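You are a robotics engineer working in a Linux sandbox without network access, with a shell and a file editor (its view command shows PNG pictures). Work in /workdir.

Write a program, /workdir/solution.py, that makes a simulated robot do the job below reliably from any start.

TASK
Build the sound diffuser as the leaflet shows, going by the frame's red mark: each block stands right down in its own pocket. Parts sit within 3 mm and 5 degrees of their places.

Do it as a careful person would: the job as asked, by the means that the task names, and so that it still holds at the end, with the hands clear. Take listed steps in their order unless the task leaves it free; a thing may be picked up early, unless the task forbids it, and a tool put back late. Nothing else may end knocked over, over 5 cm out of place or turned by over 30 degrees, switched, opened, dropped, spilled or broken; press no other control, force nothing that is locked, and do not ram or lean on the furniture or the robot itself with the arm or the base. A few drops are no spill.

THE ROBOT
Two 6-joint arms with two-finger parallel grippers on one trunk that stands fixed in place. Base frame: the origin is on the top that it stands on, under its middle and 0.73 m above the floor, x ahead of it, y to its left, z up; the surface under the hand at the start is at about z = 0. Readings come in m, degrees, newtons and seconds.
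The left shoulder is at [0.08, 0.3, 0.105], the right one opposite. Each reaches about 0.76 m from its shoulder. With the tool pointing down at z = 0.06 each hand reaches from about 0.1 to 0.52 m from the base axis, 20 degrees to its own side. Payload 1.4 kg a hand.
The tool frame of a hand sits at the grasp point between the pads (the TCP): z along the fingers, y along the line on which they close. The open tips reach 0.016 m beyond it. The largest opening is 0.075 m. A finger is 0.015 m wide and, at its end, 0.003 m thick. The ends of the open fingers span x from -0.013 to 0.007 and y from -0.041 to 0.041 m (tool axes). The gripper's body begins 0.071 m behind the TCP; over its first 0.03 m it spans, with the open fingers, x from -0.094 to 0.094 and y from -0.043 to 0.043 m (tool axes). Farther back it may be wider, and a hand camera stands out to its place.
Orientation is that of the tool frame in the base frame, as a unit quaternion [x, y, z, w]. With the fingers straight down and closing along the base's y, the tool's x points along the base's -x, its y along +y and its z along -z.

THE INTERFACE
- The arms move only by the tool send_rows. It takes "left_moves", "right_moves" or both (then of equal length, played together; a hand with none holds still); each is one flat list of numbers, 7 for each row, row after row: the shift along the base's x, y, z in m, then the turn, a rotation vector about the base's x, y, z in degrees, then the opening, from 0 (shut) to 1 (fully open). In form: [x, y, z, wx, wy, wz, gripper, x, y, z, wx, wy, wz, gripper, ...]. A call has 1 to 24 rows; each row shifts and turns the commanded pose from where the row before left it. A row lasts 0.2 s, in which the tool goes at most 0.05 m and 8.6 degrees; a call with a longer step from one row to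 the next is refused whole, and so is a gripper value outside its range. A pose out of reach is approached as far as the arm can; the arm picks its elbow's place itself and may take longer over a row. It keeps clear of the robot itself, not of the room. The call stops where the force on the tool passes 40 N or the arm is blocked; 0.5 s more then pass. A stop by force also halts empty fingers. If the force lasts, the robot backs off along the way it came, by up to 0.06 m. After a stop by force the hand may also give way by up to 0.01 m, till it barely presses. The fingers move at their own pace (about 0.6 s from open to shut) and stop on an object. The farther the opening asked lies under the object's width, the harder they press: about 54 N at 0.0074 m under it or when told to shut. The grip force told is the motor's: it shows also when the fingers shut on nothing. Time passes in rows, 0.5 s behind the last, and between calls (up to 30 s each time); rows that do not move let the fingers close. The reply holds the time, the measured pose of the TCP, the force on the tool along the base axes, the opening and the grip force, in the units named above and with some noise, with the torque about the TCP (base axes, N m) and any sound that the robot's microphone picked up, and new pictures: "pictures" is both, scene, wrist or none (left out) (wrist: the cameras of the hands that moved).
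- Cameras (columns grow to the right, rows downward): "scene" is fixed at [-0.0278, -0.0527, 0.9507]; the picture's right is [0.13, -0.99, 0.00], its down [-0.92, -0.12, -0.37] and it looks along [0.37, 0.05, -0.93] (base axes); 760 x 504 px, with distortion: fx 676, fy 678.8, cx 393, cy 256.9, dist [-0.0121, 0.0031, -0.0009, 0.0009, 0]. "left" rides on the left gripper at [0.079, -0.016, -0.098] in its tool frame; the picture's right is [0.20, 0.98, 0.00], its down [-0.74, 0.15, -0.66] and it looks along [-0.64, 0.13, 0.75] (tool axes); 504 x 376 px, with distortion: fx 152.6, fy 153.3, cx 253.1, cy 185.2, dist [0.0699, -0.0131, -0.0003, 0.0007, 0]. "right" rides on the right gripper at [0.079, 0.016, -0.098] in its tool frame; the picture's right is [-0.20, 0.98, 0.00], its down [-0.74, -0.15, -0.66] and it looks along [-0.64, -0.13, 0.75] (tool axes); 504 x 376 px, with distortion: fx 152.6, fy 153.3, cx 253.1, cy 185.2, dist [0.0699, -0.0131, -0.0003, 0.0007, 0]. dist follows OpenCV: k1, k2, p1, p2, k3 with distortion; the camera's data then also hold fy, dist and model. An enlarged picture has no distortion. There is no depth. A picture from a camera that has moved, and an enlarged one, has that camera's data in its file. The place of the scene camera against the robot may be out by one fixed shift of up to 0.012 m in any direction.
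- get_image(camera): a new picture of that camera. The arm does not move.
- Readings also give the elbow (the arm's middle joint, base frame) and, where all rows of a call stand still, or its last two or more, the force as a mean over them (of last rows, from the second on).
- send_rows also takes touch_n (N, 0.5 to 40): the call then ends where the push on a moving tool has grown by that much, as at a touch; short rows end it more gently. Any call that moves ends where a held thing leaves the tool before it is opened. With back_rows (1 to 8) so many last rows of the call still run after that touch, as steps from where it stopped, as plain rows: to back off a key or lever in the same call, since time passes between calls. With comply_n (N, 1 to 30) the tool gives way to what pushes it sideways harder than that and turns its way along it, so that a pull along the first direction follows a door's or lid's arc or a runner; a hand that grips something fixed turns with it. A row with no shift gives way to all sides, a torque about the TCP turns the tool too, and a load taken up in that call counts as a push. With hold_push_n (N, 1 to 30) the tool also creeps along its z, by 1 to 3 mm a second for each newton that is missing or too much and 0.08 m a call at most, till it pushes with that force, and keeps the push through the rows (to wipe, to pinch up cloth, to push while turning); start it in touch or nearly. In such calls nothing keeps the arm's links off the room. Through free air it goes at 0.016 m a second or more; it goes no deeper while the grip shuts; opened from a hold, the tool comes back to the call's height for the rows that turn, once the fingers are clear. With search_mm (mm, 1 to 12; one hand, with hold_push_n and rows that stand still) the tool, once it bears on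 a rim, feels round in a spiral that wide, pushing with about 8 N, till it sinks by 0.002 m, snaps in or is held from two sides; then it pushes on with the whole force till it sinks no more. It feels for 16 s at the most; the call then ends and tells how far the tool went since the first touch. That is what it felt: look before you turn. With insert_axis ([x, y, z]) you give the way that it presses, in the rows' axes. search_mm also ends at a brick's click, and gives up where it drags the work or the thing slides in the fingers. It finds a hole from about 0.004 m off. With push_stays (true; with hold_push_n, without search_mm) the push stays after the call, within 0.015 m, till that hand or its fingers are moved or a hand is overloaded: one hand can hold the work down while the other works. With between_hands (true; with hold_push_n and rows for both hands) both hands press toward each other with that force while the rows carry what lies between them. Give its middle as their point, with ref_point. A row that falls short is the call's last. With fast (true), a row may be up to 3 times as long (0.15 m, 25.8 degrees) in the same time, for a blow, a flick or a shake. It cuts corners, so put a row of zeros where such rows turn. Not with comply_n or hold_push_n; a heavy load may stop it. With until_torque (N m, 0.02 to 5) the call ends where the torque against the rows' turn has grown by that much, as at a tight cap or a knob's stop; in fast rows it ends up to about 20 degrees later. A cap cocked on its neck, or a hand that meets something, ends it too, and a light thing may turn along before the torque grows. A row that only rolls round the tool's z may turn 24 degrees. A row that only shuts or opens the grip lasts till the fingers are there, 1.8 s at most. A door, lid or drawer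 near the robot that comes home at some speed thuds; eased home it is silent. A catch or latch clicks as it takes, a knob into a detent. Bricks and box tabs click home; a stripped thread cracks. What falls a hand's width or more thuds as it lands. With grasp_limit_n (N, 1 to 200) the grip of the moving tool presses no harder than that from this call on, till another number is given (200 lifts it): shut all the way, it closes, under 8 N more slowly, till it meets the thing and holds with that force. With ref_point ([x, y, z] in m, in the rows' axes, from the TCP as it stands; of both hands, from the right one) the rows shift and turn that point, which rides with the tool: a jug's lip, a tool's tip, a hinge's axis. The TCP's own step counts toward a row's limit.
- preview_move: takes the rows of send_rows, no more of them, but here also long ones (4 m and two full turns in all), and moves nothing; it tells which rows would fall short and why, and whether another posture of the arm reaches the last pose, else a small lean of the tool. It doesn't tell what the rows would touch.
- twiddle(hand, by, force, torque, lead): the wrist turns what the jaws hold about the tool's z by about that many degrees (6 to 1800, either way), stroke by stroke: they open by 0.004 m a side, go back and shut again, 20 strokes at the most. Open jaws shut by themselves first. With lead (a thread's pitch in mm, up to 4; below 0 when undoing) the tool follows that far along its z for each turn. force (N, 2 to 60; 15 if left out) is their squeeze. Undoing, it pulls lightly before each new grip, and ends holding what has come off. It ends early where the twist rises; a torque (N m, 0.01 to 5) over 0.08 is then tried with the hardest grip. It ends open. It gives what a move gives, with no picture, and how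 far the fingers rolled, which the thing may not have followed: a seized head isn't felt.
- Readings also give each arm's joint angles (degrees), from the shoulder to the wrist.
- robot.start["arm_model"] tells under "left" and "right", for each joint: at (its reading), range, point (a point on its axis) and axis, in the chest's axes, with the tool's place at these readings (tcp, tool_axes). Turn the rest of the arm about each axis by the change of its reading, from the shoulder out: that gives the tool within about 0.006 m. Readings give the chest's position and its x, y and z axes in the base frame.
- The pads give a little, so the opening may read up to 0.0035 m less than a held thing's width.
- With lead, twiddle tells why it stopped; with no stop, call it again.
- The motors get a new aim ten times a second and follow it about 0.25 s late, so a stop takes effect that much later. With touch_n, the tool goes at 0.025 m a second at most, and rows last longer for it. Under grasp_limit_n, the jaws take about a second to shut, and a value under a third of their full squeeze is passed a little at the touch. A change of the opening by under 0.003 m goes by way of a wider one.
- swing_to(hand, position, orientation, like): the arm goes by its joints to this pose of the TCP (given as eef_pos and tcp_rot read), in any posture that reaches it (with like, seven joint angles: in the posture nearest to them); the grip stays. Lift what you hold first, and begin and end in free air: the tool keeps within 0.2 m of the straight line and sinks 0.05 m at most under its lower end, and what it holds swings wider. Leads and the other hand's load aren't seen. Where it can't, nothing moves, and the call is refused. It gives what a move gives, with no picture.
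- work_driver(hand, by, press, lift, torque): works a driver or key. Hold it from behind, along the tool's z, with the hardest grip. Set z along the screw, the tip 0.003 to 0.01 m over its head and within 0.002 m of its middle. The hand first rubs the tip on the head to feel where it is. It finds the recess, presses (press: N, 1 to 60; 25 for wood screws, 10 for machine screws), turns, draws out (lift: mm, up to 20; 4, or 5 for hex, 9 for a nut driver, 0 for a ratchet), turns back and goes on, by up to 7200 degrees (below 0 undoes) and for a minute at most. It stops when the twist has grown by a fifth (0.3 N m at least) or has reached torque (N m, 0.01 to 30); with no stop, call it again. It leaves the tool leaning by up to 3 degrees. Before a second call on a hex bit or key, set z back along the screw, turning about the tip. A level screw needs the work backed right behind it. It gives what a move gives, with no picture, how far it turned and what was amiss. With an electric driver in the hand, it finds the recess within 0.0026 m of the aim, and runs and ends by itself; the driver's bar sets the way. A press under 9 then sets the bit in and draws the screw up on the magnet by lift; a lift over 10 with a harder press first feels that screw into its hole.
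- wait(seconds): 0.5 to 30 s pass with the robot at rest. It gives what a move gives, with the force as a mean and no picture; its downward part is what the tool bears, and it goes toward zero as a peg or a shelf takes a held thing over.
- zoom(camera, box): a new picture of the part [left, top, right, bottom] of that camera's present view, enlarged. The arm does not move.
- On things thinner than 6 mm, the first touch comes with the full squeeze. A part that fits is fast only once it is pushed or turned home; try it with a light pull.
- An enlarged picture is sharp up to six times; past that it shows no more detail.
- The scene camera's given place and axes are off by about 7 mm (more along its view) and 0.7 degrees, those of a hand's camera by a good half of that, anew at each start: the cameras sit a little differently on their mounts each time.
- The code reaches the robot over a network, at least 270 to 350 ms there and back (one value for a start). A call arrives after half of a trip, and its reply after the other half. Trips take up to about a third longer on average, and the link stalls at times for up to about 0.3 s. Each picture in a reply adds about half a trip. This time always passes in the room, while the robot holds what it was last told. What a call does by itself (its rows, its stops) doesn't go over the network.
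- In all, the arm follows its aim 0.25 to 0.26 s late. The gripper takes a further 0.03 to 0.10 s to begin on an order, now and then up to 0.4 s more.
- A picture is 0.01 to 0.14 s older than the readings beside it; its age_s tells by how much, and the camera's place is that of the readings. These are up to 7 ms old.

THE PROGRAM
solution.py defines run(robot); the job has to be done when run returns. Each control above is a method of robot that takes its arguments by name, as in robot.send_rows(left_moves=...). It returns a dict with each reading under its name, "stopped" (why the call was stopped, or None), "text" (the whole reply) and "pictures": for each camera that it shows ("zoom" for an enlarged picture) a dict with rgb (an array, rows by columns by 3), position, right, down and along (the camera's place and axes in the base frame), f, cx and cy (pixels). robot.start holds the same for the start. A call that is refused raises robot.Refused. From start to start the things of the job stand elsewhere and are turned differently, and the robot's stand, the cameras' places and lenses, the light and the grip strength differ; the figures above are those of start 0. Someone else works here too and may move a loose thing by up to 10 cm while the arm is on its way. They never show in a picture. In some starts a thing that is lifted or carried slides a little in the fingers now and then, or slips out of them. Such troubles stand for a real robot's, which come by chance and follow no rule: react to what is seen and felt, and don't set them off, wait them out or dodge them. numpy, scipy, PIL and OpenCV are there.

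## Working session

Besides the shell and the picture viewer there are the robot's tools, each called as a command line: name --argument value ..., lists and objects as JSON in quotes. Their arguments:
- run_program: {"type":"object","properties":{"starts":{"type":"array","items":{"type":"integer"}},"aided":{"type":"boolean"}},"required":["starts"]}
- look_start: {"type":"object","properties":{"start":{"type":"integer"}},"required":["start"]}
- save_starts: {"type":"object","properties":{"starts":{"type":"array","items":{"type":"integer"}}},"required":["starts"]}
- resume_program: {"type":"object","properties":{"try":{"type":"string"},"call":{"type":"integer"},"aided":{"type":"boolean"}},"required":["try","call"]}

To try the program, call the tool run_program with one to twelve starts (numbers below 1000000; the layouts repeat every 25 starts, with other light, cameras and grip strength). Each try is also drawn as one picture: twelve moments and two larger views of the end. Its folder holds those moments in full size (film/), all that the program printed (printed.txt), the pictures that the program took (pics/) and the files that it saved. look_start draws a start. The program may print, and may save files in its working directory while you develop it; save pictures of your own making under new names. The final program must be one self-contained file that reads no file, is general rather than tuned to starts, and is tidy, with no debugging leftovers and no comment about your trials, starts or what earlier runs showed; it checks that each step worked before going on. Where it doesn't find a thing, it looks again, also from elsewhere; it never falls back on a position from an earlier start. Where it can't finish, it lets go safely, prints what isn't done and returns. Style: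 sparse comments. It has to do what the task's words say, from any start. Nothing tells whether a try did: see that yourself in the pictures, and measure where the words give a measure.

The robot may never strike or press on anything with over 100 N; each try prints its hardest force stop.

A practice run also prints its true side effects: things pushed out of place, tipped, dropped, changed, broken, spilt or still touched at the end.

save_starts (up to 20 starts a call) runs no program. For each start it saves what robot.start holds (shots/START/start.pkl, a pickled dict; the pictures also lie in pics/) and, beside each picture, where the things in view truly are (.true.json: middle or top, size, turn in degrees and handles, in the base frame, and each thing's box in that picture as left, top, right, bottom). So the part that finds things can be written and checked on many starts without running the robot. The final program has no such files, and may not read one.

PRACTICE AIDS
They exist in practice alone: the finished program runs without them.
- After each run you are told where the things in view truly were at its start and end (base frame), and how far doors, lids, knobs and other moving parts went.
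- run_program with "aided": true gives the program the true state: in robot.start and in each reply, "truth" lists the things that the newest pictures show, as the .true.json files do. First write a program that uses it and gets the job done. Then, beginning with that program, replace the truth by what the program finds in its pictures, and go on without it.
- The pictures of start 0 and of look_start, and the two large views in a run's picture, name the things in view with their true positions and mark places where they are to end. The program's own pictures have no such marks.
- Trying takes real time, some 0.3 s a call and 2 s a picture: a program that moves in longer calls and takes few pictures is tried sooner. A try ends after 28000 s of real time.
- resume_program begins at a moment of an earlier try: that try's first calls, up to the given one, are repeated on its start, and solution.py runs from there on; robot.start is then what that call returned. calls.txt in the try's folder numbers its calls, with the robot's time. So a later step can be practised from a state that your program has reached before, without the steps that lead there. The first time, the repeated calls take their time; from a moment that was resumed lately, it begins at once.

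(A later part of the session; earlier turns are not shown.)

View /workdir/m.png

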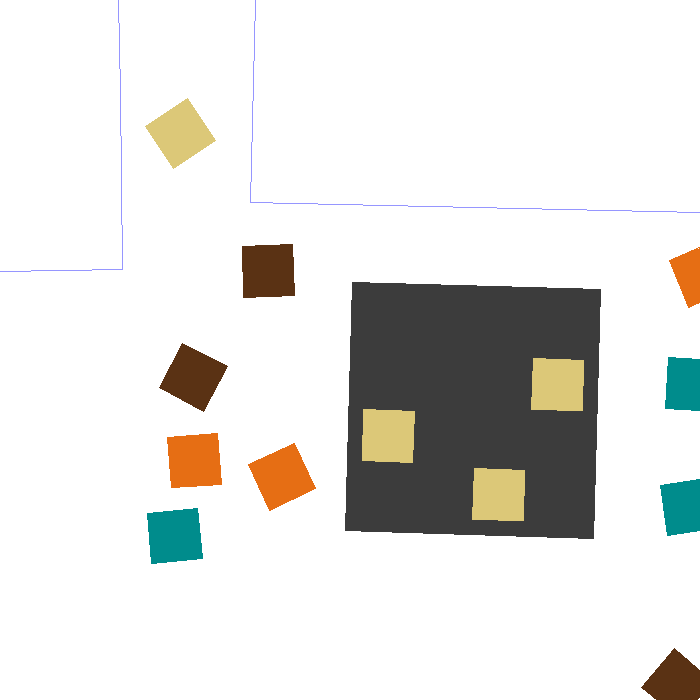

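```bash
cd /workdir && wc -l src/*.py && cat build.sh && cat src/kin.py src/model.py
```

```text
    93 src/debug.py
   143 src/find.py
   578 src/job.py
   151 src/kin.py
   152 src/model.py
   125 src/move.py
    37 src/p4.py
    23 src/p5.py
    23 src/p6.py
    27 src/p7.py
   328 src/plan.py
   272 src/see.py
   223 src/world.py
  2175 total
#!/bin/bash
cd /workdir
cat src/{kin,model,see,world,find,plan,move,job}.py > solution.py
[ "$1" = final ] || cat src/debug.py >> solution.py
python3 -c "import ast;ast.parse(open('/workdir/solution.py').read())" && wc -l solution.py
import itertools
import math
import re

import cv2
import numpy as np
from scipy.spatial import KDTree
from scipy.spatial.transform import Rotation

RAD = math.pi / 180
HANDS = ("left", "right")
OTHER = dict(left="right", right="left")
X, Y, Z = range(3)
RANDOM = np.random.default_rng(0)


# ---------------------------------------------------------------- poses

def pose(R=None, p=(0, 0, 0)):
    R, p = np.eye(3) if R is None else R, np.asarray(p)
    T = np.zeros((R.shape[:-2] or p.shape[:-1]) + (4, 4))
    T[..., :3, :3], T[..., :3, 3], T[..., 3, 3] = R, p, 1
    return T


def inv(T):
    return pose(T[:3, :3].T, -T[:3, :3].T @ T[:3, 3])


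def apply(T, pts):
    return np.asarray(pts) @ T[:3, :3].T + T[:3, 3]


def rot(v):
    return cv2.Rodrigues(np.asarray(v, float))[0]


def rotvec(R):
    v = np.array([R[2, 1] - R[1, 2], R[0, 2] - R[2, 0], R[1, 0] - R[0, 1]]) / 2
    sine, cosine = np.linalg.norm(v), (R[0, 0] + R[1, 1] + R[2, 2] - 1) / 2
    if cosine < -0.9:
        return Rotation.from_matrix(R[:3, :3]).as_rotvec()
    return v * math.atan2(sine, cosine) / max(sine, 1e-15)


def turns(axis, angle):
    """Rotations about the x, y or z axis, for one angle or an array of them."""
    i, j = (axis + 1) % 3, (axis + 2) % 3
    R = np.zeros(np.shape(angle) + (3, 3))
    R[..., axis, axis] = 1
    R[..., i, i] = R[..., j, j] = np.cos(angle)
    R[..., j, i] = np.sin(angle)
    R[..., i, j] = -R[..., j, i]
    return R


def shifted(T, d):
    return pose(T[:3, :3], T[:3, 3] + d)


def nudged(T, x, about=None):
    """T turned by x[:3] about its own origin, or the given point, and shifted by x[3:]."""
    about = T[:3, 3] if about is None else about
    R = rot(x[:3])
    return pose(R @ T[:3, :3], R @ (T[:3, 3] - about) + about + x[3:])


def nudge_all(T, xs):
    out = np.tile(T, (len(xs), 1, 1))
    out[:, :3, :3] = Rotation.from_rotvec(xs[:, :3]).as_matrix() @ T[:3, :3]
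    out[:, :3, 3] += xs[:, 3:]
    return out


def yaw_of(T):
    return math.atan2(T[1, 0], T[0, 0])


def wrap(a, period=2 * math.pi):
    return (a + period / 2) % period - period / 2


def tool_axes(yaw, lean):
    """Fingers down, closing across the heading yaw, the tips leaning ahead by lean."""
    return turns(Z, yaw) @ turns(Y, math.pi - lean)


def blend(A, B, t):
    return pose(rot(t * rotvec(B[:3, :3] @ A[:3, :3].T)) @ A[:3, :3], A[:3, 3] + t * (B[:3, 3] - A[:3, 3]))


def apart(A, B):
    return np.linalg.norm(A[:3, 3] - B[:3, 3]), np.linalg.norm(rotvec(A[:3, :3] @ B[:3, :3].T))


# ---------------------------------------------------------------- arm kinematics

class Kinematics:
    """Joints: base yaw, three pitches, the wrist's side tilt and its roll."""
    LOW = np.array([-140, -88, 2, -88, -88, -118]) * RAD
    HIGH = np.array([140, 118, 175, 88, 88, 118]) * RAD

    def __init__(self, model, chest):
        pts = np.array(model["point"]) + chest
        at = np.array(model["at"]) * RAD
        axes = np.array(model["tool_axes"])
        self.base = pts[0, :2]
        self.offset = np.linalg.norm(pts[1, :2] - self.base)
        self.height = pts[1, 2]
        self.upper = np.linalg.norm(pts[3] - pts[1])
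        fore = pts[4] - pts[3]
        self.fore = np.linalg.norm(fore)
        self.bend = math.acos(fore[2] / self.fore) - at[1] - at[3]
        side = np.array(model["axis"][5])
        wrist = pts[5] + side * ((pts[6] - pts[5]) @ side)
        self.neck = np.linalg.norm(wrist - pts[4])
        self.tcp = axes @ (np.array(model["tcp"]) + chest - wrist) * [1, 0, 1]

    def links(self, q):
        """Shoulder, elbow, the forearm's end and the wrist's centre."""
        angles = np.cumsum(q[..., :4] * [0, 1, 1, 1], -1) + [0, 0, self.bend, 0]
        lengths = np.array([0, self.upper, self.fore, self.neck])
        r = self.offset + np.cumsum(lengths * np.sin(angles), -1)
        z = self.height + np.cumsum(lengths * np.cos(angles), -1)
        return np.stack([self.base[0] + r * np.cos(q[..., :1]), self.base[1] + r * np.sin(q[..., :1]), z], -1)

    def forward(self, q):
        R = turns(Z, q[..., 0]) @ turns(Y, q[..., 1:4].sum(-1)) @ turns(X, q[..., 4]) @ turns(Z, q[..., 5])
        return pose(R, self.links(q)[..., 3, :] + R @ self.tcp)

    def inverse(self, T):
        """Out of reach, the elbow comes out straight."""
        R = T[:3, :3]
        w = T[:3, 3] - R @ self.tcp
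        dx, dy = w[0] - self.base[0], w[1] - self.base[1]
        yaw = math.atan2(dy, dx)
        M = turns(Z, -yaw) @ R
        pitch = math.atan2(M[0, 2], M[2, 2]) % (2 * math.pi)
        r = math.hypot(dx, dy) - self.offset - self.neck * math.sin(pitch)
        z = w[2] - self.height - self.neck * math.cos(pitch)
        c = (r * r + z * z - self.upper ** 2 - self.fore ** 2) / (2 * self.upper * self.fore)
        c = min(1, max(-1, c))
        elbow = math.acos(c)
        lift = math.atan2(r, z) - math.atan2(self.fore * math.sin(elbow), self.upper + self.fore * c)
        elbow -= self.bend
        return np.array([yaw, lift, elbow, pitch - lift - elbow,
                         -math.asin(min(1, max(-1, M[1, 2]))), math.atan2(M[1, 0], M[1, 1])])

    def room(self, q):
        """The least room that any joint has left; the elbow is kept from straightening."""
        return min((q - self.LOW).min(), (self.HIGH - q).min(), q[2] + self.bend - 12 * RAD)


# ---------------------------------------------------------------- the parts

SIDE, ROUNDING = 0.042, 0.0015
LENGTHS = (0.030, 0.055, 0.080, 0.105)
NAMES = ("short", "medium", "long", "extra long")
CREAM, TEAL, ORANGE, BROWN, BLACK, RED, STRIP, PAPER, TABLE = range(9)
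# The leaflet's view from above: the far row first, left to right, the red mark nearest.
PATTERN = ((ORANGE, CREAM, BROWN, TEAL),
           (BROWN, TEAL, ORANGE, CREAM),
           (CREAM, BROWN, TEAL, ORANGE),
           (TEAL, ORANGE, CREAM, BROWN))
PITCH, WALL, INNER, OUTER = 0.0465, 0.003, 0.0915, 0.1035
FLOOR, STRIP_TOP, RIM, MARK = 0.018, 0.0315, 0.032, 0.0465
AXES = np.eye(3)


class Shape:
    """Solid boxes, and points on edges and faces with the colour that each should show."""

    def __init__(self, boxes, edges, faces):
        self.boxes = np.array(boxes, float)
        self.at, self.along, self.n1, self.n2, self.colour, self.crease, self.line = map(np.array, zip(*edges))
        self.face_at, self.face_normal, self.face_colour = map(np.array, zip(*faces))
        self.points = np.r_[self.at, self.face_at]
        self.share = 1 / np.bincount(self.line)[self.line]
        self.bounds = np.array([self.boxes[:, 0].min(0), self.boxes[:, 1].max(0)])
        self.radius = np.linalg.norm(self.boxes, axis=2).max()


def block_shape(kind, spacing, spots):
    half = np.array([SIDE, SIDE, LENGTHS[kind]]) / 2
    edges, faces, line = [], [], 0
    for k in range(3):
        a, b = AXES[k - 1], AXES[k - 2]
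        n = max(2, round(2 * half[k] / spacing))
        for s, t in ((1, 1), (1, -1), (-1, 1), (-1, -1)):
            line += 1
            for u in (np.arange(n) + 0.5) / n * 2 - 1:
                edges.append(((s * a + t * b + 0.9 * u * AXES[k]) * half, AXES[k], s * a, t * b, kind, True, line))
        faces += [((s * a + t * b + side * AXES[k]) * half, side * AXES[k], kind)
                  for s in spots for t in spots for side in (1, -1)]
    return Shape([[-half, half]], edges, faces)


def frame_shape(per_pocket):
    """The origin is on the table under the middle; the red mark is on the -x side."""
    up = AXES[2]
    boxes, edges, faces, line = [[[-OUTER, -OUTER, 0], [OUTER, OUTER, FLOOR]]], [], [], 0
    steps = ((np.arange(per_pocket) + 0.5) / per_pocket - 0.5) * 0.8
    spots = [(j - 1.5 + t) * PITCH for j in range(4) for t in steps]
    for a, b in ((AXES[0], AXES[1]), (AXES[1], AXES[0])):
        for k in (-1, 0, 1):
            middle, half = a * k * PITCH, a * WALL / 2 + b * INNER
            boxes.append([middle - half, middle + half + up * STRIP_TOP])
            for s in (1, -1):
                for z, n2 in ((STRIP_TOP, up), (FLOOR, -up)):
                    line += 1
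                    edges += [(middle + a * s * WALL / 2 + b * t + up * z, b, a * s, n2, STRIP, False, line)
                              for t in spots]
        for s in (1, -1):
            middle, half = a * s * (INNER + OUTER) / 2, a * (OUTER - INNER) / 2 + b * OUTER
            boxes.append([middle - half, middle + half + up * RIM])
            line += 2
            for t in spots:
                marked = a[0] * s < 0 and abs(t) < MARK
                edges.append((a * s * OUTER + b * t + up * RIM, b, a * s, up, RED if marked else BLACK, False, line))
                edges.append((a * s * OUTER + b * t, b, a * s, -up, BLACK, False, line - 1))
                faces.append((middle + b * t + up * RIM, up, RED if marked else BLACK))
    faces += [(np.array([(i - 1.5) * PITCH, (j - 1.5) * PITCH, FLOOR]), up, BLACK)
              for i in range(4) for j in range(4)]
    return Shape(boxes, edges, faces)


# A leaflet and its stand: x out of its back, z up its face from the middle of its lower edge.
LEAFLET, LEAFLET_LEAN = np.array([[0, -0.21, 0], [0.15, 0.21, 0.297]]), 30 * RAD


def pocket_pose(row, col):
    """Where the block of this pocket stands, in the frame's axes."""
    return pose(None, [(1.5 - row) * PITCH, (1.5 - col) * PITCH, FLOOR + LENGTHS[PATTERN[row][col]] / 2])


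def hidden_by(boxes, T, eye, pts):
    """Which points have one of the boxes between them and the eye."""
    p = (pts - T[:3, 3]) @ T[:3, :3]
    ray = (eye - T[:3, 3]) @ T[:3, :3] - p
    ray = np.where(np.abs(ray) < 1e-9, 1e-9, ray)[:, None]
    a = (boxes[:, 0] + 2e-4 - p[:, None]) / ray
    b = (boxes[:, 1] - 2e-4 - p[:, None]) / ray
    enter, leave = np.minimum(a, b).max(2), np.maximum(a, b).min(2)
    return ((enter < leave) & (leave > 0) & (enter < 1)).any(1)


# ---------------------------------------------------------------- the hand's shape, in tool axes

OPENING, FINGER_BACK = 0.075, 0.007
# A finger's cross-sections in mm: z, the edge that faces away from the camera, the thickness.
FINGER = np.array([[16, -7.2, 2.1], [8, -14.4, 3.8], [0, -20.8, 4.6], [-10, -27.3, 6.3], [-20, -33.9, 10.2],
                   [-30, -41.2, 14.5], [-40, -62, 18], [-56, -99, 24], [-71, -99, 24]]) / 1000


def finger_corners(gap, side):
    return np.array([[x, side * (gap / 2 + y), z] for z, front, thick in FINGER
                     for x in (front, FINGER_BACK) for y in (0, thick)])


def fingers_shape():
    """The outline of the open fingers as the hand's camera sees them."""
    x, y, z = AXES
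    edges, faces = [], []
    for side in (1, -1):
        corners = finger_corners(OPENING + 0.001, side).reshape(-1, 4, 3)[:6]
        for line, (nodes, out) in enumerate(((corners[:, 0], -side * y), (corners[:, 3], side * y))):
            for a, b in zip(nodes, nodes[1:]):
                edges += [(a + t * (b - a), (b - a) / np.linalg.norm(b - a), x - z + out, z - x + out, BLACK, False,
                           3 * (side + 1) + line) for t in (0.17, 0.5, 0.83)]
        edges += [(corners[0, 2:].mean(0), y, x, z - x / 2, BLACK, False, 3 * (side + 1) + 2)] * 2
        faces += [((c[0] + c[3]) / 2, x, BLACK) for c in corners[1:]]
    return Shape([[-0.04 * np.ones(3), -0.04 * np.ones(3)]], edges, faces)


FRAME, FINGERS = 4, 5
FINE = [block_shape(k, 0.004, (-0.8, -0.3, 0.3, 0.8)) for k in range(4)] + [frame_shape(5), fingers_shape()]
COARSE = [block_shape(k, 0.012, (-0.55, 0.55)) for k in range(4)] + [frame_shape(2), fingers_shape()]


def hand_points(hand, gap):
    """Points on the hand's skin, each with a radius."""
    pts = []
    for z in (0.016, 0.01, 0.004, -0.003, -0.01, -0.018, -0.026, -0.034, -0.042, -0.049, -0.056, -0.07):
        front, thick = (np.interp(-z, -FINGER[:, 0], FINGER[:, k]) for k in (1, 2))
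        for x in np.linspace(front, FINGER_BACK, 2 if z > -0.02 else 3 if z > -0.05 else 6):
            pts += [(x, s * (gap / 2 + y), z, 0) for s in (1, -1) for y in (0, thick + 0.001)]
    pts += [(x, y, -0.083, 0.012) for x in (-0.086, -0.058, -0.031, -0.004) for y in (-0.033, 0, 0.033)]
    pts += [(-0.05, 0, -0.105, 0.042), (-0.044, 0, -0.145, 0.034)]
    y = -0.018 if hand == "left" else 0.018
    pts += [(0.089, y, -0.109, 0.018)] + [(0.089 - t, y * (1 - 7 * t), -0.109 - 0.13 * t, 0.008) for t in (0.03, 0.06)]
    return np.array(pts)


def block_points(kind):
    half = np.array([SIDE, SIDE, LENGTHS[kind]]) / 2
    return np.r_[COARSE[kind].at, CORNERS * half]


def box_distance(pts, T, box):
    """Signed distances of points from a box."""
    d = np.abs((pts - T[:3, 3]) @ T[:3, :3] - (box[0] + box[1]) / 2) - (box[1] - box[0]) / 2
    return np.sqrt((np.maximum(d, 0) ** 2).sum(-1)) + np.minimum(d.max(-1), 0)
```

```bash
cd /workdir && cat src/plan.py
```

```text
# ---------------------------------------------------------------- planning

TRAVEL, RUNG = 0.02, 0.01
MAST = [(pose(turns(Y, -22 * RAD), [0.012, 0, 0.07]), np.array([[-0.02, -0.02, 0], [0.02, 0.02, 0.5]])),
        (HERE, np.array([[-0.2, -0.06, 0.5], [0.05, 0.06, 1]]))]
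ARM_FOOT = np.array([[-0.036, -0.036, 0], [0.036, 0.036, 0.07]])
# The controller keeps about OWN_ROOM round these cores of the mast's foot, the arm's base and the upper arm.
MAST_FOOT = np.array([[-0.011, -0.011, 0], [0.011, 0.011, 0.045]])
SHOULDER = np.array([[-0.02, -0.01, 0], [0, 0.01, 0.07]])
UPPER_ARM = np.array([[0, -0.005, -0.008], [0, 0.005, 0.26]])
OWN_ROOM = 0.045


class Planner:
    """Collision checks and paths for one arm, with the things as they are now known."""

    def __init__(self, world, hand, gap, load=None, without=()):
        self.world, self.hand, self.kin = world, hand, world.kin[hand]
        self.points, self.pivot = hand_points(hand, gap), np.zeros((1, 3))
        self.camera_end = len(self.points)
        if load is not None:
            self.pivot = apply(load[1], CORNERS * FINE[load[0]].bounds[1])
            pts = apply(load[1], block_points(load[0]))
            self.points = np.r_[self.points, np.c_[pts, np.zeros(len(pts))]]
        self.doubtful = []
        self.boxes = world.zones + MAST + [(T, LEAFLET) for T in world.leaflets]
        self.boxes += [(pose(None, world.foot(h)), ARM_FOOT) for h in HANDS]
        self.boxes += [(world.pose(t), FINE[t.kind].bounds) for t in world.things()
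                       if t not in without and t.parent not in HANDS]
        other = OTHER[hand]
        q = world.kin[other].inverse(world.reading[other]) if world.parked(other) else PARK[other]
        skin = hand_points(other, OPENING)
        skin = apply(world.tool_at(other, q), np.r_[skin[::9], skin[-5:]][:, :3])
        self.other = np.r_[arm_balls(world.kin[other], q[None])[0], np.c_[skin, np.full(len(skin), 0.04)]]

    def own_room(self, qs):
        tools, swing = self.kin.forward(qs), turns(Z, qs[:, 0])
        pts = self.points[:, :3] @ tools[:, :3, :3].transpose(0, 2, 1) + tools[:, None, :3, 3]
        low = box_distance((pts - self.world.foot(self.hand)) @ swing, np.eye(4), SHOULDER)
        high = box_distance((pts - self.kin.links(qs)[:, :1]) @ (swing @ turns(Y, qs[:, 1])), np.eye(4), UPPER_ARM)
        return (np.min([low, high, box_distance(pts, HERE, MAST_FOOT)], 0) - self.points[:, 3]).min(1) - OWN_ROOM

    def clearance(self, qs):
        """The least distance from anything, for each set of angles."""
        qs, points = np.array(qs), self.points
        tools = self.world.tool_at(self.hand, qs)
        pts = points[:, :3] @ tools[:, :3, :3].transpose(0, 2, 1) + tools[:, None, :3, 3]
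        balls = arm_balls(self.kin, qs)
        few = np.r_[0:len(points):5, self.camera_end - 5:self.camera_end]
        least = np.minimum(self.own_room(qs) + 0.01, (pts[..., 2] - points[:, 3]).min(1))
        pts = np.concatenate([pts, balls[:, 3:, :3]], 1)
        radius = np.r_[points[:, 3], balls[0, 3:, 3]]
        few = np.r_[few, len(points):len(radius)]
        for T, box in self.boxes:
            near = np.flatnonzero((box_distance(pts[:, few], T, box) - radius[few]).min(1) < 0.07)
            if len(near):
                least[near] = np.minimum(least[near], (box_distance(pts[near], T, box) - radius).min(1))
        for T, box in self.doubtful:
            room = (box_distance(pts, T, box) - radius).min(1)
            least = np.minimum(least, np.maximum(room, 0.009 + 0.03 * room))
        other = np.linalg.norm(pts[:, few, None] - self.other[:, :3], axis=3) - self.other[:, 3]
        return np.minimum(least, (other.min(2) - radius[few]).min(1) - 0.01)

    def climb(self, q, rise):
        """Straight up, the fingers swinging outward where the wrist needs it."""
        path, T = [q], self.world.tool_at(self.hand, q)
        for _ in range(round(rise / RUNG)):
            T = shifted(T, [0, 0, RUNG])
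            axis = np.array([math.sin(path[-1][0]), -math.cos(path[-1][0]), 0])
            ends = apply(T, self.pivot)
            about = ends[np.argsort(ends[:, 2])[:4]].mean(0)
            for swing in np.arange(0, 6, 0.5) * RAD:
                S = nudged(T, np.r_[swing * axis, 0, 0, 0], about)
                q = self.world.angles(self.hand, S, min(3 * RAD, self.kin.room(path[0])))
                if q is not None:
                    break
            if q is None:
                break
            path.append(q)
            T = S
        return path

    def line(self, a, b):
        n = int(np.abs((b - a) * [0.5, 0.5, 0.45, 0.3, 0.25, 0.15]).sum() / 0.015) + 1
        return [a + (b - a) * k / n for k in range(n + 1)]

    def column(self, q, rise=0.2):
        """The part of the climb from q that is no tighter than q itself, and the clearance along it."""
        path = self.climb(q, rise)
        room = self.clearance(path)
        tight = np.flatnonzero(room < min(room[0] - 0.001, 0.002))
        n = tight[0] if len(tight) else len(path)
        return path[:n], room[:n]

    def route(self, a, b, above=0.0, tries=100):
        """Three legs from a to b, or to that far above it: up, across and down. None if there is no way."""
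        height = [self.world.tool_at(self.hand, q)[2, 3] for q in (a, b)]
        columns = [self.column(q, max(height) + 0.16 - z) for q, z in zip((a, b), height)]
        (up, up_room), (down, down_room) = columns
        exits, last = [], min(round(above / RUNG), len(down) - 1)
        for room, low in ((up_room, 0), (down_room, last)):
            clear = low + np.flatnonzero(room[low:] >= min(TRAVEL, room[low:].max()))
            exits.append(np.union1d(clear[::3], clear[-1:]))
        pairs = sorted(((i, j) for i in exits[0] for j in exits[1]),
                       key=lambda p: p[0] + p[1] + 0.5 * abs((height[0] - height[1]) / RUNG + p[0] - p[1]))

        def clear(path, i, j):
            need = min(TRAVEL - 0.004, max(up_room[i], 0) - 0.0005, max(down_room[j], 0.008) - 0.001)
            return self.clearance(path[1::4] or path).min() >= need and self.clearance(path).min() >= need

        for i, j in pairs:
            across = self.line(up[i], down[j])
            if clear(across, i, j):
                return [up[:i + 1], across, down[last:j + 1][::-1]]
        for _ in range(tries):
            i, j = pairs[RANDOM.integers(len(pairs))]
            via = (up[i] + down[j]) / 2 + RANDOM.normal(size=6) * [0.2, 0.3, 0.3, 0.3, 0.25, 0.5]
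            via[1] -= 0.25
            if self.kin.room(via) > 2 * RAD and self.clearance([via])[0] >= TRAVEL:
                across = self.line(up[i], via) + self.line(via, down[j])[1:]
                if clear(across, i, j):
                    return [up[:i + 1], across, down[last:j + 1][::-1]]
        return None

    def viewpoints(self, target, radius, earlier):
        """Angles from which the hand's camera has a good view of a patch of the table, the best first."""
        qs = RANDOM.uniform(np.array([-125, -45, 45, 30, -50, -112]) * RAD,
                            np.array([125, 45, 145, 84, 50, 112]) * RAD, (20000, 6))
        tools = self.world.tool_at(self.hand, qs)
        cameras = tools @ self.world.mounted(self.hand)
        ray = target - cameras[:, :3, 3]
        c = (ray[:, None] + radius * np.r_[AXES[:2], -AXES[:2], 0.3 * AXES[2:]]) @ cameras[:, :3, :3]
        shown = (np.abs(c[..., 0]) < 1.5 * c[..., 2]) & (c[..., 1] > -1.1 * c[..., 2]) & (c[..., 1] < 0.15 * c[..., 2])
        distance = np.linalg.norm(ray, axis=1)
        fresh = np.min([np.linalg.norm(cameras[:, :3, 3] - p, axis=1) for p in earlier] + [0 * distance + 0.15], 0)
        merit = 3 * shown.mean(1) - ray[:, 2] / distance - distance + 3 * fresh - 2 * (tools[:, 2, 3] < 0.14)
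        for batch in np.argsort(-merit)[:3000].reshape(-1, 50):
            yield from qs[batch[self.clearance(qs[batch]) >= TRAVEL]]


def arm_balls(kin, qs):
    """Spheres along the upper arm (the first five), the forearm and the wrist."""
    shoulder, elbow, end, wrist = kin.links(qs).transpose(1, 0, 2)[:, :, None]
    ahead = np.cross(turns(Z, qs[:, :1])[..., 1], end - wrist) / kin.neck
    t = np.linspace(0, 1, 5)[:, None]
    centres = np.concatenate([shoulder + t * (elbow - shoulder), elbow + t[1:] * (end - elbow),
                              wrist, wrist + 0.06 * ahead], 1)
    return np.dstack([centres, np.tile([0.04] * 4 + [0.05] + [0.04] * 6, (len(qs), 1))])


# ---------------------------------------------------------------- choosing a move

OPEN_GAP, RELEASE_GAP, GATE, APPROACH = 0.055, 0.049, 0.004, 0.06
PAD = np.array([-0.005, 0, 0.006])
QUARTERS = pose(turns(Z, np.arange(4) * math.pi / 2))
SYMMETRIES = np.r_[QUARTERS, pose(turns(X, math.pi)) @ QUARTERS]


def holds(kind, leans=(10, 0, 20, 30, 38, -10, -20, -30)):
    """Poses of the tool at the top end of a block, in the block's axes, each with its cost."""
    found = []
    for lean in leans:
        R = tool_axes(0, lean * RAD)
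        for depth, cost in ((0.019, 0), (0.013, 1)) if kind else ((0.012, 0), (0.009, 1.5)):
            height = LENGTHS[kind] / 2 - depth - (R @ [0, 0, FINGER[0, 0]])[2]
            found.append((pose(R, [-(R @ PAD)[0], 0, height]), cost + (abs(lean - 10) / 25) ** 2))
    return found


def steep_holds(kind):
    """Holds from a slant, which can stand a lying block up."""
    found = []
    for lean in (46, 52, 58, 64, 70, -40, -46, -52):
        R = tool_axes(0, lean * RAD)
        for side in (0, 0.006, 0.012):
            at = np.array([-math.copysign(side, lean), 0, LENGTHS[kind] / 2 - 0.011])
            found.append((pose(R, at - R @ PAD), 2 + 100 * side))
    return found


def tilted_holds(kind):
    """Pinches from the side, good enough to slide a standing block."""
    found = []
    for tilt, lean, side in grid([-18, -54, -0.012], [19, 64, 0.013], [6, 9, 0.012]):
        R = turns(X, tilt * RAD) @ tool_axes(0, lean * RAD)
        at = np.array([side, 0, LENGTHS[kind] / 2 - 0.004 - SIDE / 2 * abs(tilt) * RAD])
        found.append((pose(R, at - R @ PAD), (tilt / 30) ** 2 + (lean / 90) ** 2 + 20 * abs(side)))
    return found


def side_holds(kind):
    """Holds across a lying block."""
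    return [(pose(R, [-0.007, 0, along * LENGTHS[kind]] - R @ PAD), 3 * abs(along) + abs(lean - 100) / 20)
            for lean in (100, 90, 115, 130, 75) for R in [tool_axes(0, lean * RAD)] for along in (0, 0.25, -0.25)]


def presses(block, point):
    """Poses of the shut fingers with a corner of their tips on a point, in the axes of a block at that pose."""
    yaw, tilt, lean = grid([0, -30, -49], [360, 31, 50], [15, 15, 14]).T * RAD
    R = turns(Z, yaw) @ turns(X, tilt) @ tool_axes(0, lean)
    tips = R @ finger_corners(0, 1)[:4:2].T
    lowest = tips[np.arange(len(R)), :, tips[:, Z].argmin(1)]
    return zip(inv(block) @ pose(R, point - lowest), lean ** 2 + 2 * tilt ** 2)


class Stop:
    """One end of a move. The block is at seat in the anchor's axes, the tool at hold in the block's."""

    def __init__(self, anchor, seat, hold, cost, pocket=None):
        self.anchor, self.seat, self.hold, self.cost, self.pocket = anchor, seat, hold, cost, pocket
        self.q, self.open, self.gap = None, None, OPEN_GAP

    def pose(self, world):
        return world.pose(self.anchor) @ self.seat

    def tool(self, world, rise=0.0):
        return shifted(self.pose(world) @ self.hold, [0, 0, rise])

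    def gate(self, world):
        """Where the tool is when the block's foot is just over the rim of its pocket, or the table."""
        return self.tool(world, GATE + (RIM - FLOOR if self.pocket else 0))


def reachable(planner, stops, least, rise):
    """The stops at which the hand has room and from which it can rise straight, the easiest first."""
    world, kept = planner.world, []
    for stop in stops:
        tool = stop.tool(world)
        stop.q = world.angles(planner.hand, tool, 4 * RAD) if tool[2, 2] < -0.3 else None
        if stop.q is not None and world.angles(planner.hand, shifted(tool, [0, 0, rise])) is not None:
            kept.append(stop)
    rooms = planner.clearance([stop.q for stop in kept]) if kept else []
    for stop, room in zip(kept, rooms):
        stop.cost += max(0, 1 - room / (least + 0.008)) * 3 + max(0, 1 - planner.kin.room(stop.q) / (12 * RAD))
        stop.cost += 3 * sum(np.abs(stop.q - q).max() < 4 * RAD for q in world.mishaps[planner.hand])
    return sorted((stop for stop, room in zip(kept, rooms) if room >= least), key=lambda stop: stop.cost)


def picks(world, hand, block, grips, without=()):
    stops = [Stop(block, turn, hold, cost) for turn in SYMMETRIES for hold, cost in grips]
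    stops = reachable(Planner(world, hand, OPEN_GAP, None, [block, *without]), stops, 0.003, 0.02)
    if stops:
        eyes = np.array([(stop.tool(world, 0.04) @ world.mounted(hand))[:3, 3] for stop in stops])
        hidden = [np.any([hidden_by(boxes, T, corner, eyes) for boxes, T in world.solids([block, world.frame])], 0)
                  for corner in sorted(world.corners(block), key=lambda p: p[Z])[4:]]
        for stop, share in zip(stops, np.mean(hidden, 0)):
            stop.cost += 3 * share
    return stops


def places(world, hand, goals, grips, without=()):
    """A goal is a pose in the frame's axes, a cost, and a pocket or else None for the table."""
    stops = [Stop(world.frame, seat, hold, cost, pocket)
             for goal, cost, pocket in goals for seat in goal @ QUARTERS for hold, _ in grips]
    return reachable(Planner(world, hand, RELEASE_GAP, None, without), stops, 0.001, 0.03)


def way_in(arms, hand, block, stop, without=()):
    """Whether there is a clear column over the stop, for the open hand and for the block in it."""
    if stop.open is None:
        world, picking, without = arms.world, stop.anchor is block, [block, *without]
        q = stop.q if picking else world.angles(hand, stop.gate(world))
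        room = Planner(world, hand, SIDE, (block.kind, inv(stop.hold)), without).column(q)[1]
        planner = Planner(world, hand, OPEN_GAP if picking else RELEASE_GAP, None, without)
        column, empty = planner.column(stop.q)
        stop.open = (room.max() > 0.012 and (picking or room[0] > -0.002)
                     and empty[3:].max(initial=0) > 0.012 and arms.allows(hand, column[:8]))
    return stop.open


def best_move(arms, blocks, goals, grips, without=()):
    """The easiest hand, pick and place that bring one of the blocks to one of the goals, or None."""
    world, pairs = arms.world, []
    for hand in filter(world.calibrated, HANDS):
        starts = [start for block in blocks for start in picks(world, hand, block, grips, without)]
        usable = [grip for grip in grips if any(start.hold is grip[0] for start in starts)]
        ends = places(world, hand, goals, usable, [*without, *(blocks if len(blocks) == 1 else [])])
        ways = {pocket: pocket is not None and sum(end.pocket == pocket for end in ends) for _, _, pocket in goals}
        pairs += [(start.cost + end.cost + start.anchor.failures + 0.01 * ways[end.pocket] + 0.3 * world.parked(hand)
                   + 0.2 * abs(start.q[5] - end.q[5]), hand, start, end)
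                  for start in starts for end in ends if end.hold is start.hold]
    routes = 0
    for _, hand, start, end in sorted(pairs, key=lambda pair: pair[0]):
        block = start.anchor
        if way_in(arms, hand, block, start, without) and way_in(arms, hand, block, end, without):
            carry = Planner(world, hand, SIDE, (block.kind, inv(start.hold)), [block, *without])
            if carry.route(start.q, world.angles(hand, end.gate(world)), tries=20):
                return hand, start, end
            routes += 1
            if routes > 12:
                break
    return None


def best_slide(arms, block, goals, without=()):
    """A hand, a pinch or a press, and an end that slide the block to where it can be gripped, or None."""
    world, T, without = arms.world, arms.world.pose(block), [block, *without]
    top = np.r_[T[:2, 3], world.corners(block)[:, Z].max()]
    hands = sorted(filter(world.calibrated, HANDS), key=lambda h: np.linalg.norm(world.foot(h) - top))
    for gap, hand in itertools.product([OPEN_GAP] + [0] * int(top[Z] < 0.06), hands):
        planner, shifts = Planner(world, hand, gap, None, without), []
        # A press aims the soft arm well below the block's top.
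        depth = 0 if gap else 0.08 * np.linalg.norm(top - world.foot(hand))
        for end in places(world, hand, goals, holds(block.kind), without):
            shift = end.pose(world)[:3, 3] - T[:3, 3]
            if len(shifts) > 7 or any(np.allclose(shift, other) for other in shifts):
                continue
            if not gap:
                behind = top - 0.011 * shift / np.abs(shift @ T[:3, :3]).max()
                starts = reachable(planner, [Stop(block, HERE, *press) for press in presses(T, behind)], 0.01, 0.02)
            elif not shifts:
                grips = itertools.product(SYMMETRIES, tilted_holds(block.kind))
                starts = reachable(planner, [Stop(block, turn, *grip) for turn, grip in grips], 0.008, 0.02)
            shifts.append(shift)
            for start in starts[:16]:
                tool, start.gap = start.tool(world), gap
                path, aims = ([world.angles(hand, shifted(tool, t * shift - [0, 0, z])) for t in np.linspace(0, 1, 12)]
                              for z in (0, depth))
                if any(q is None for q in path + aims):
                    continue
                room = Planner(world, hand, gap, (block.kind, inv(tool) @ shifted(T, [0, 0, 0.012])), without).clearance(path)
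                columns = [planner.column(path[k], APPROACH)[0] for k in (0, -1)]
                if (room.min() > min(0.008, room[0] - 0.001) and min(map(len, columns)) > 3
                        and planner.route(arms.q(hand), start.q, APPROACH, 20) and arms.allows(hand, aims[::-2] + columns[0])):
                    return hand, start, end
    return None
```

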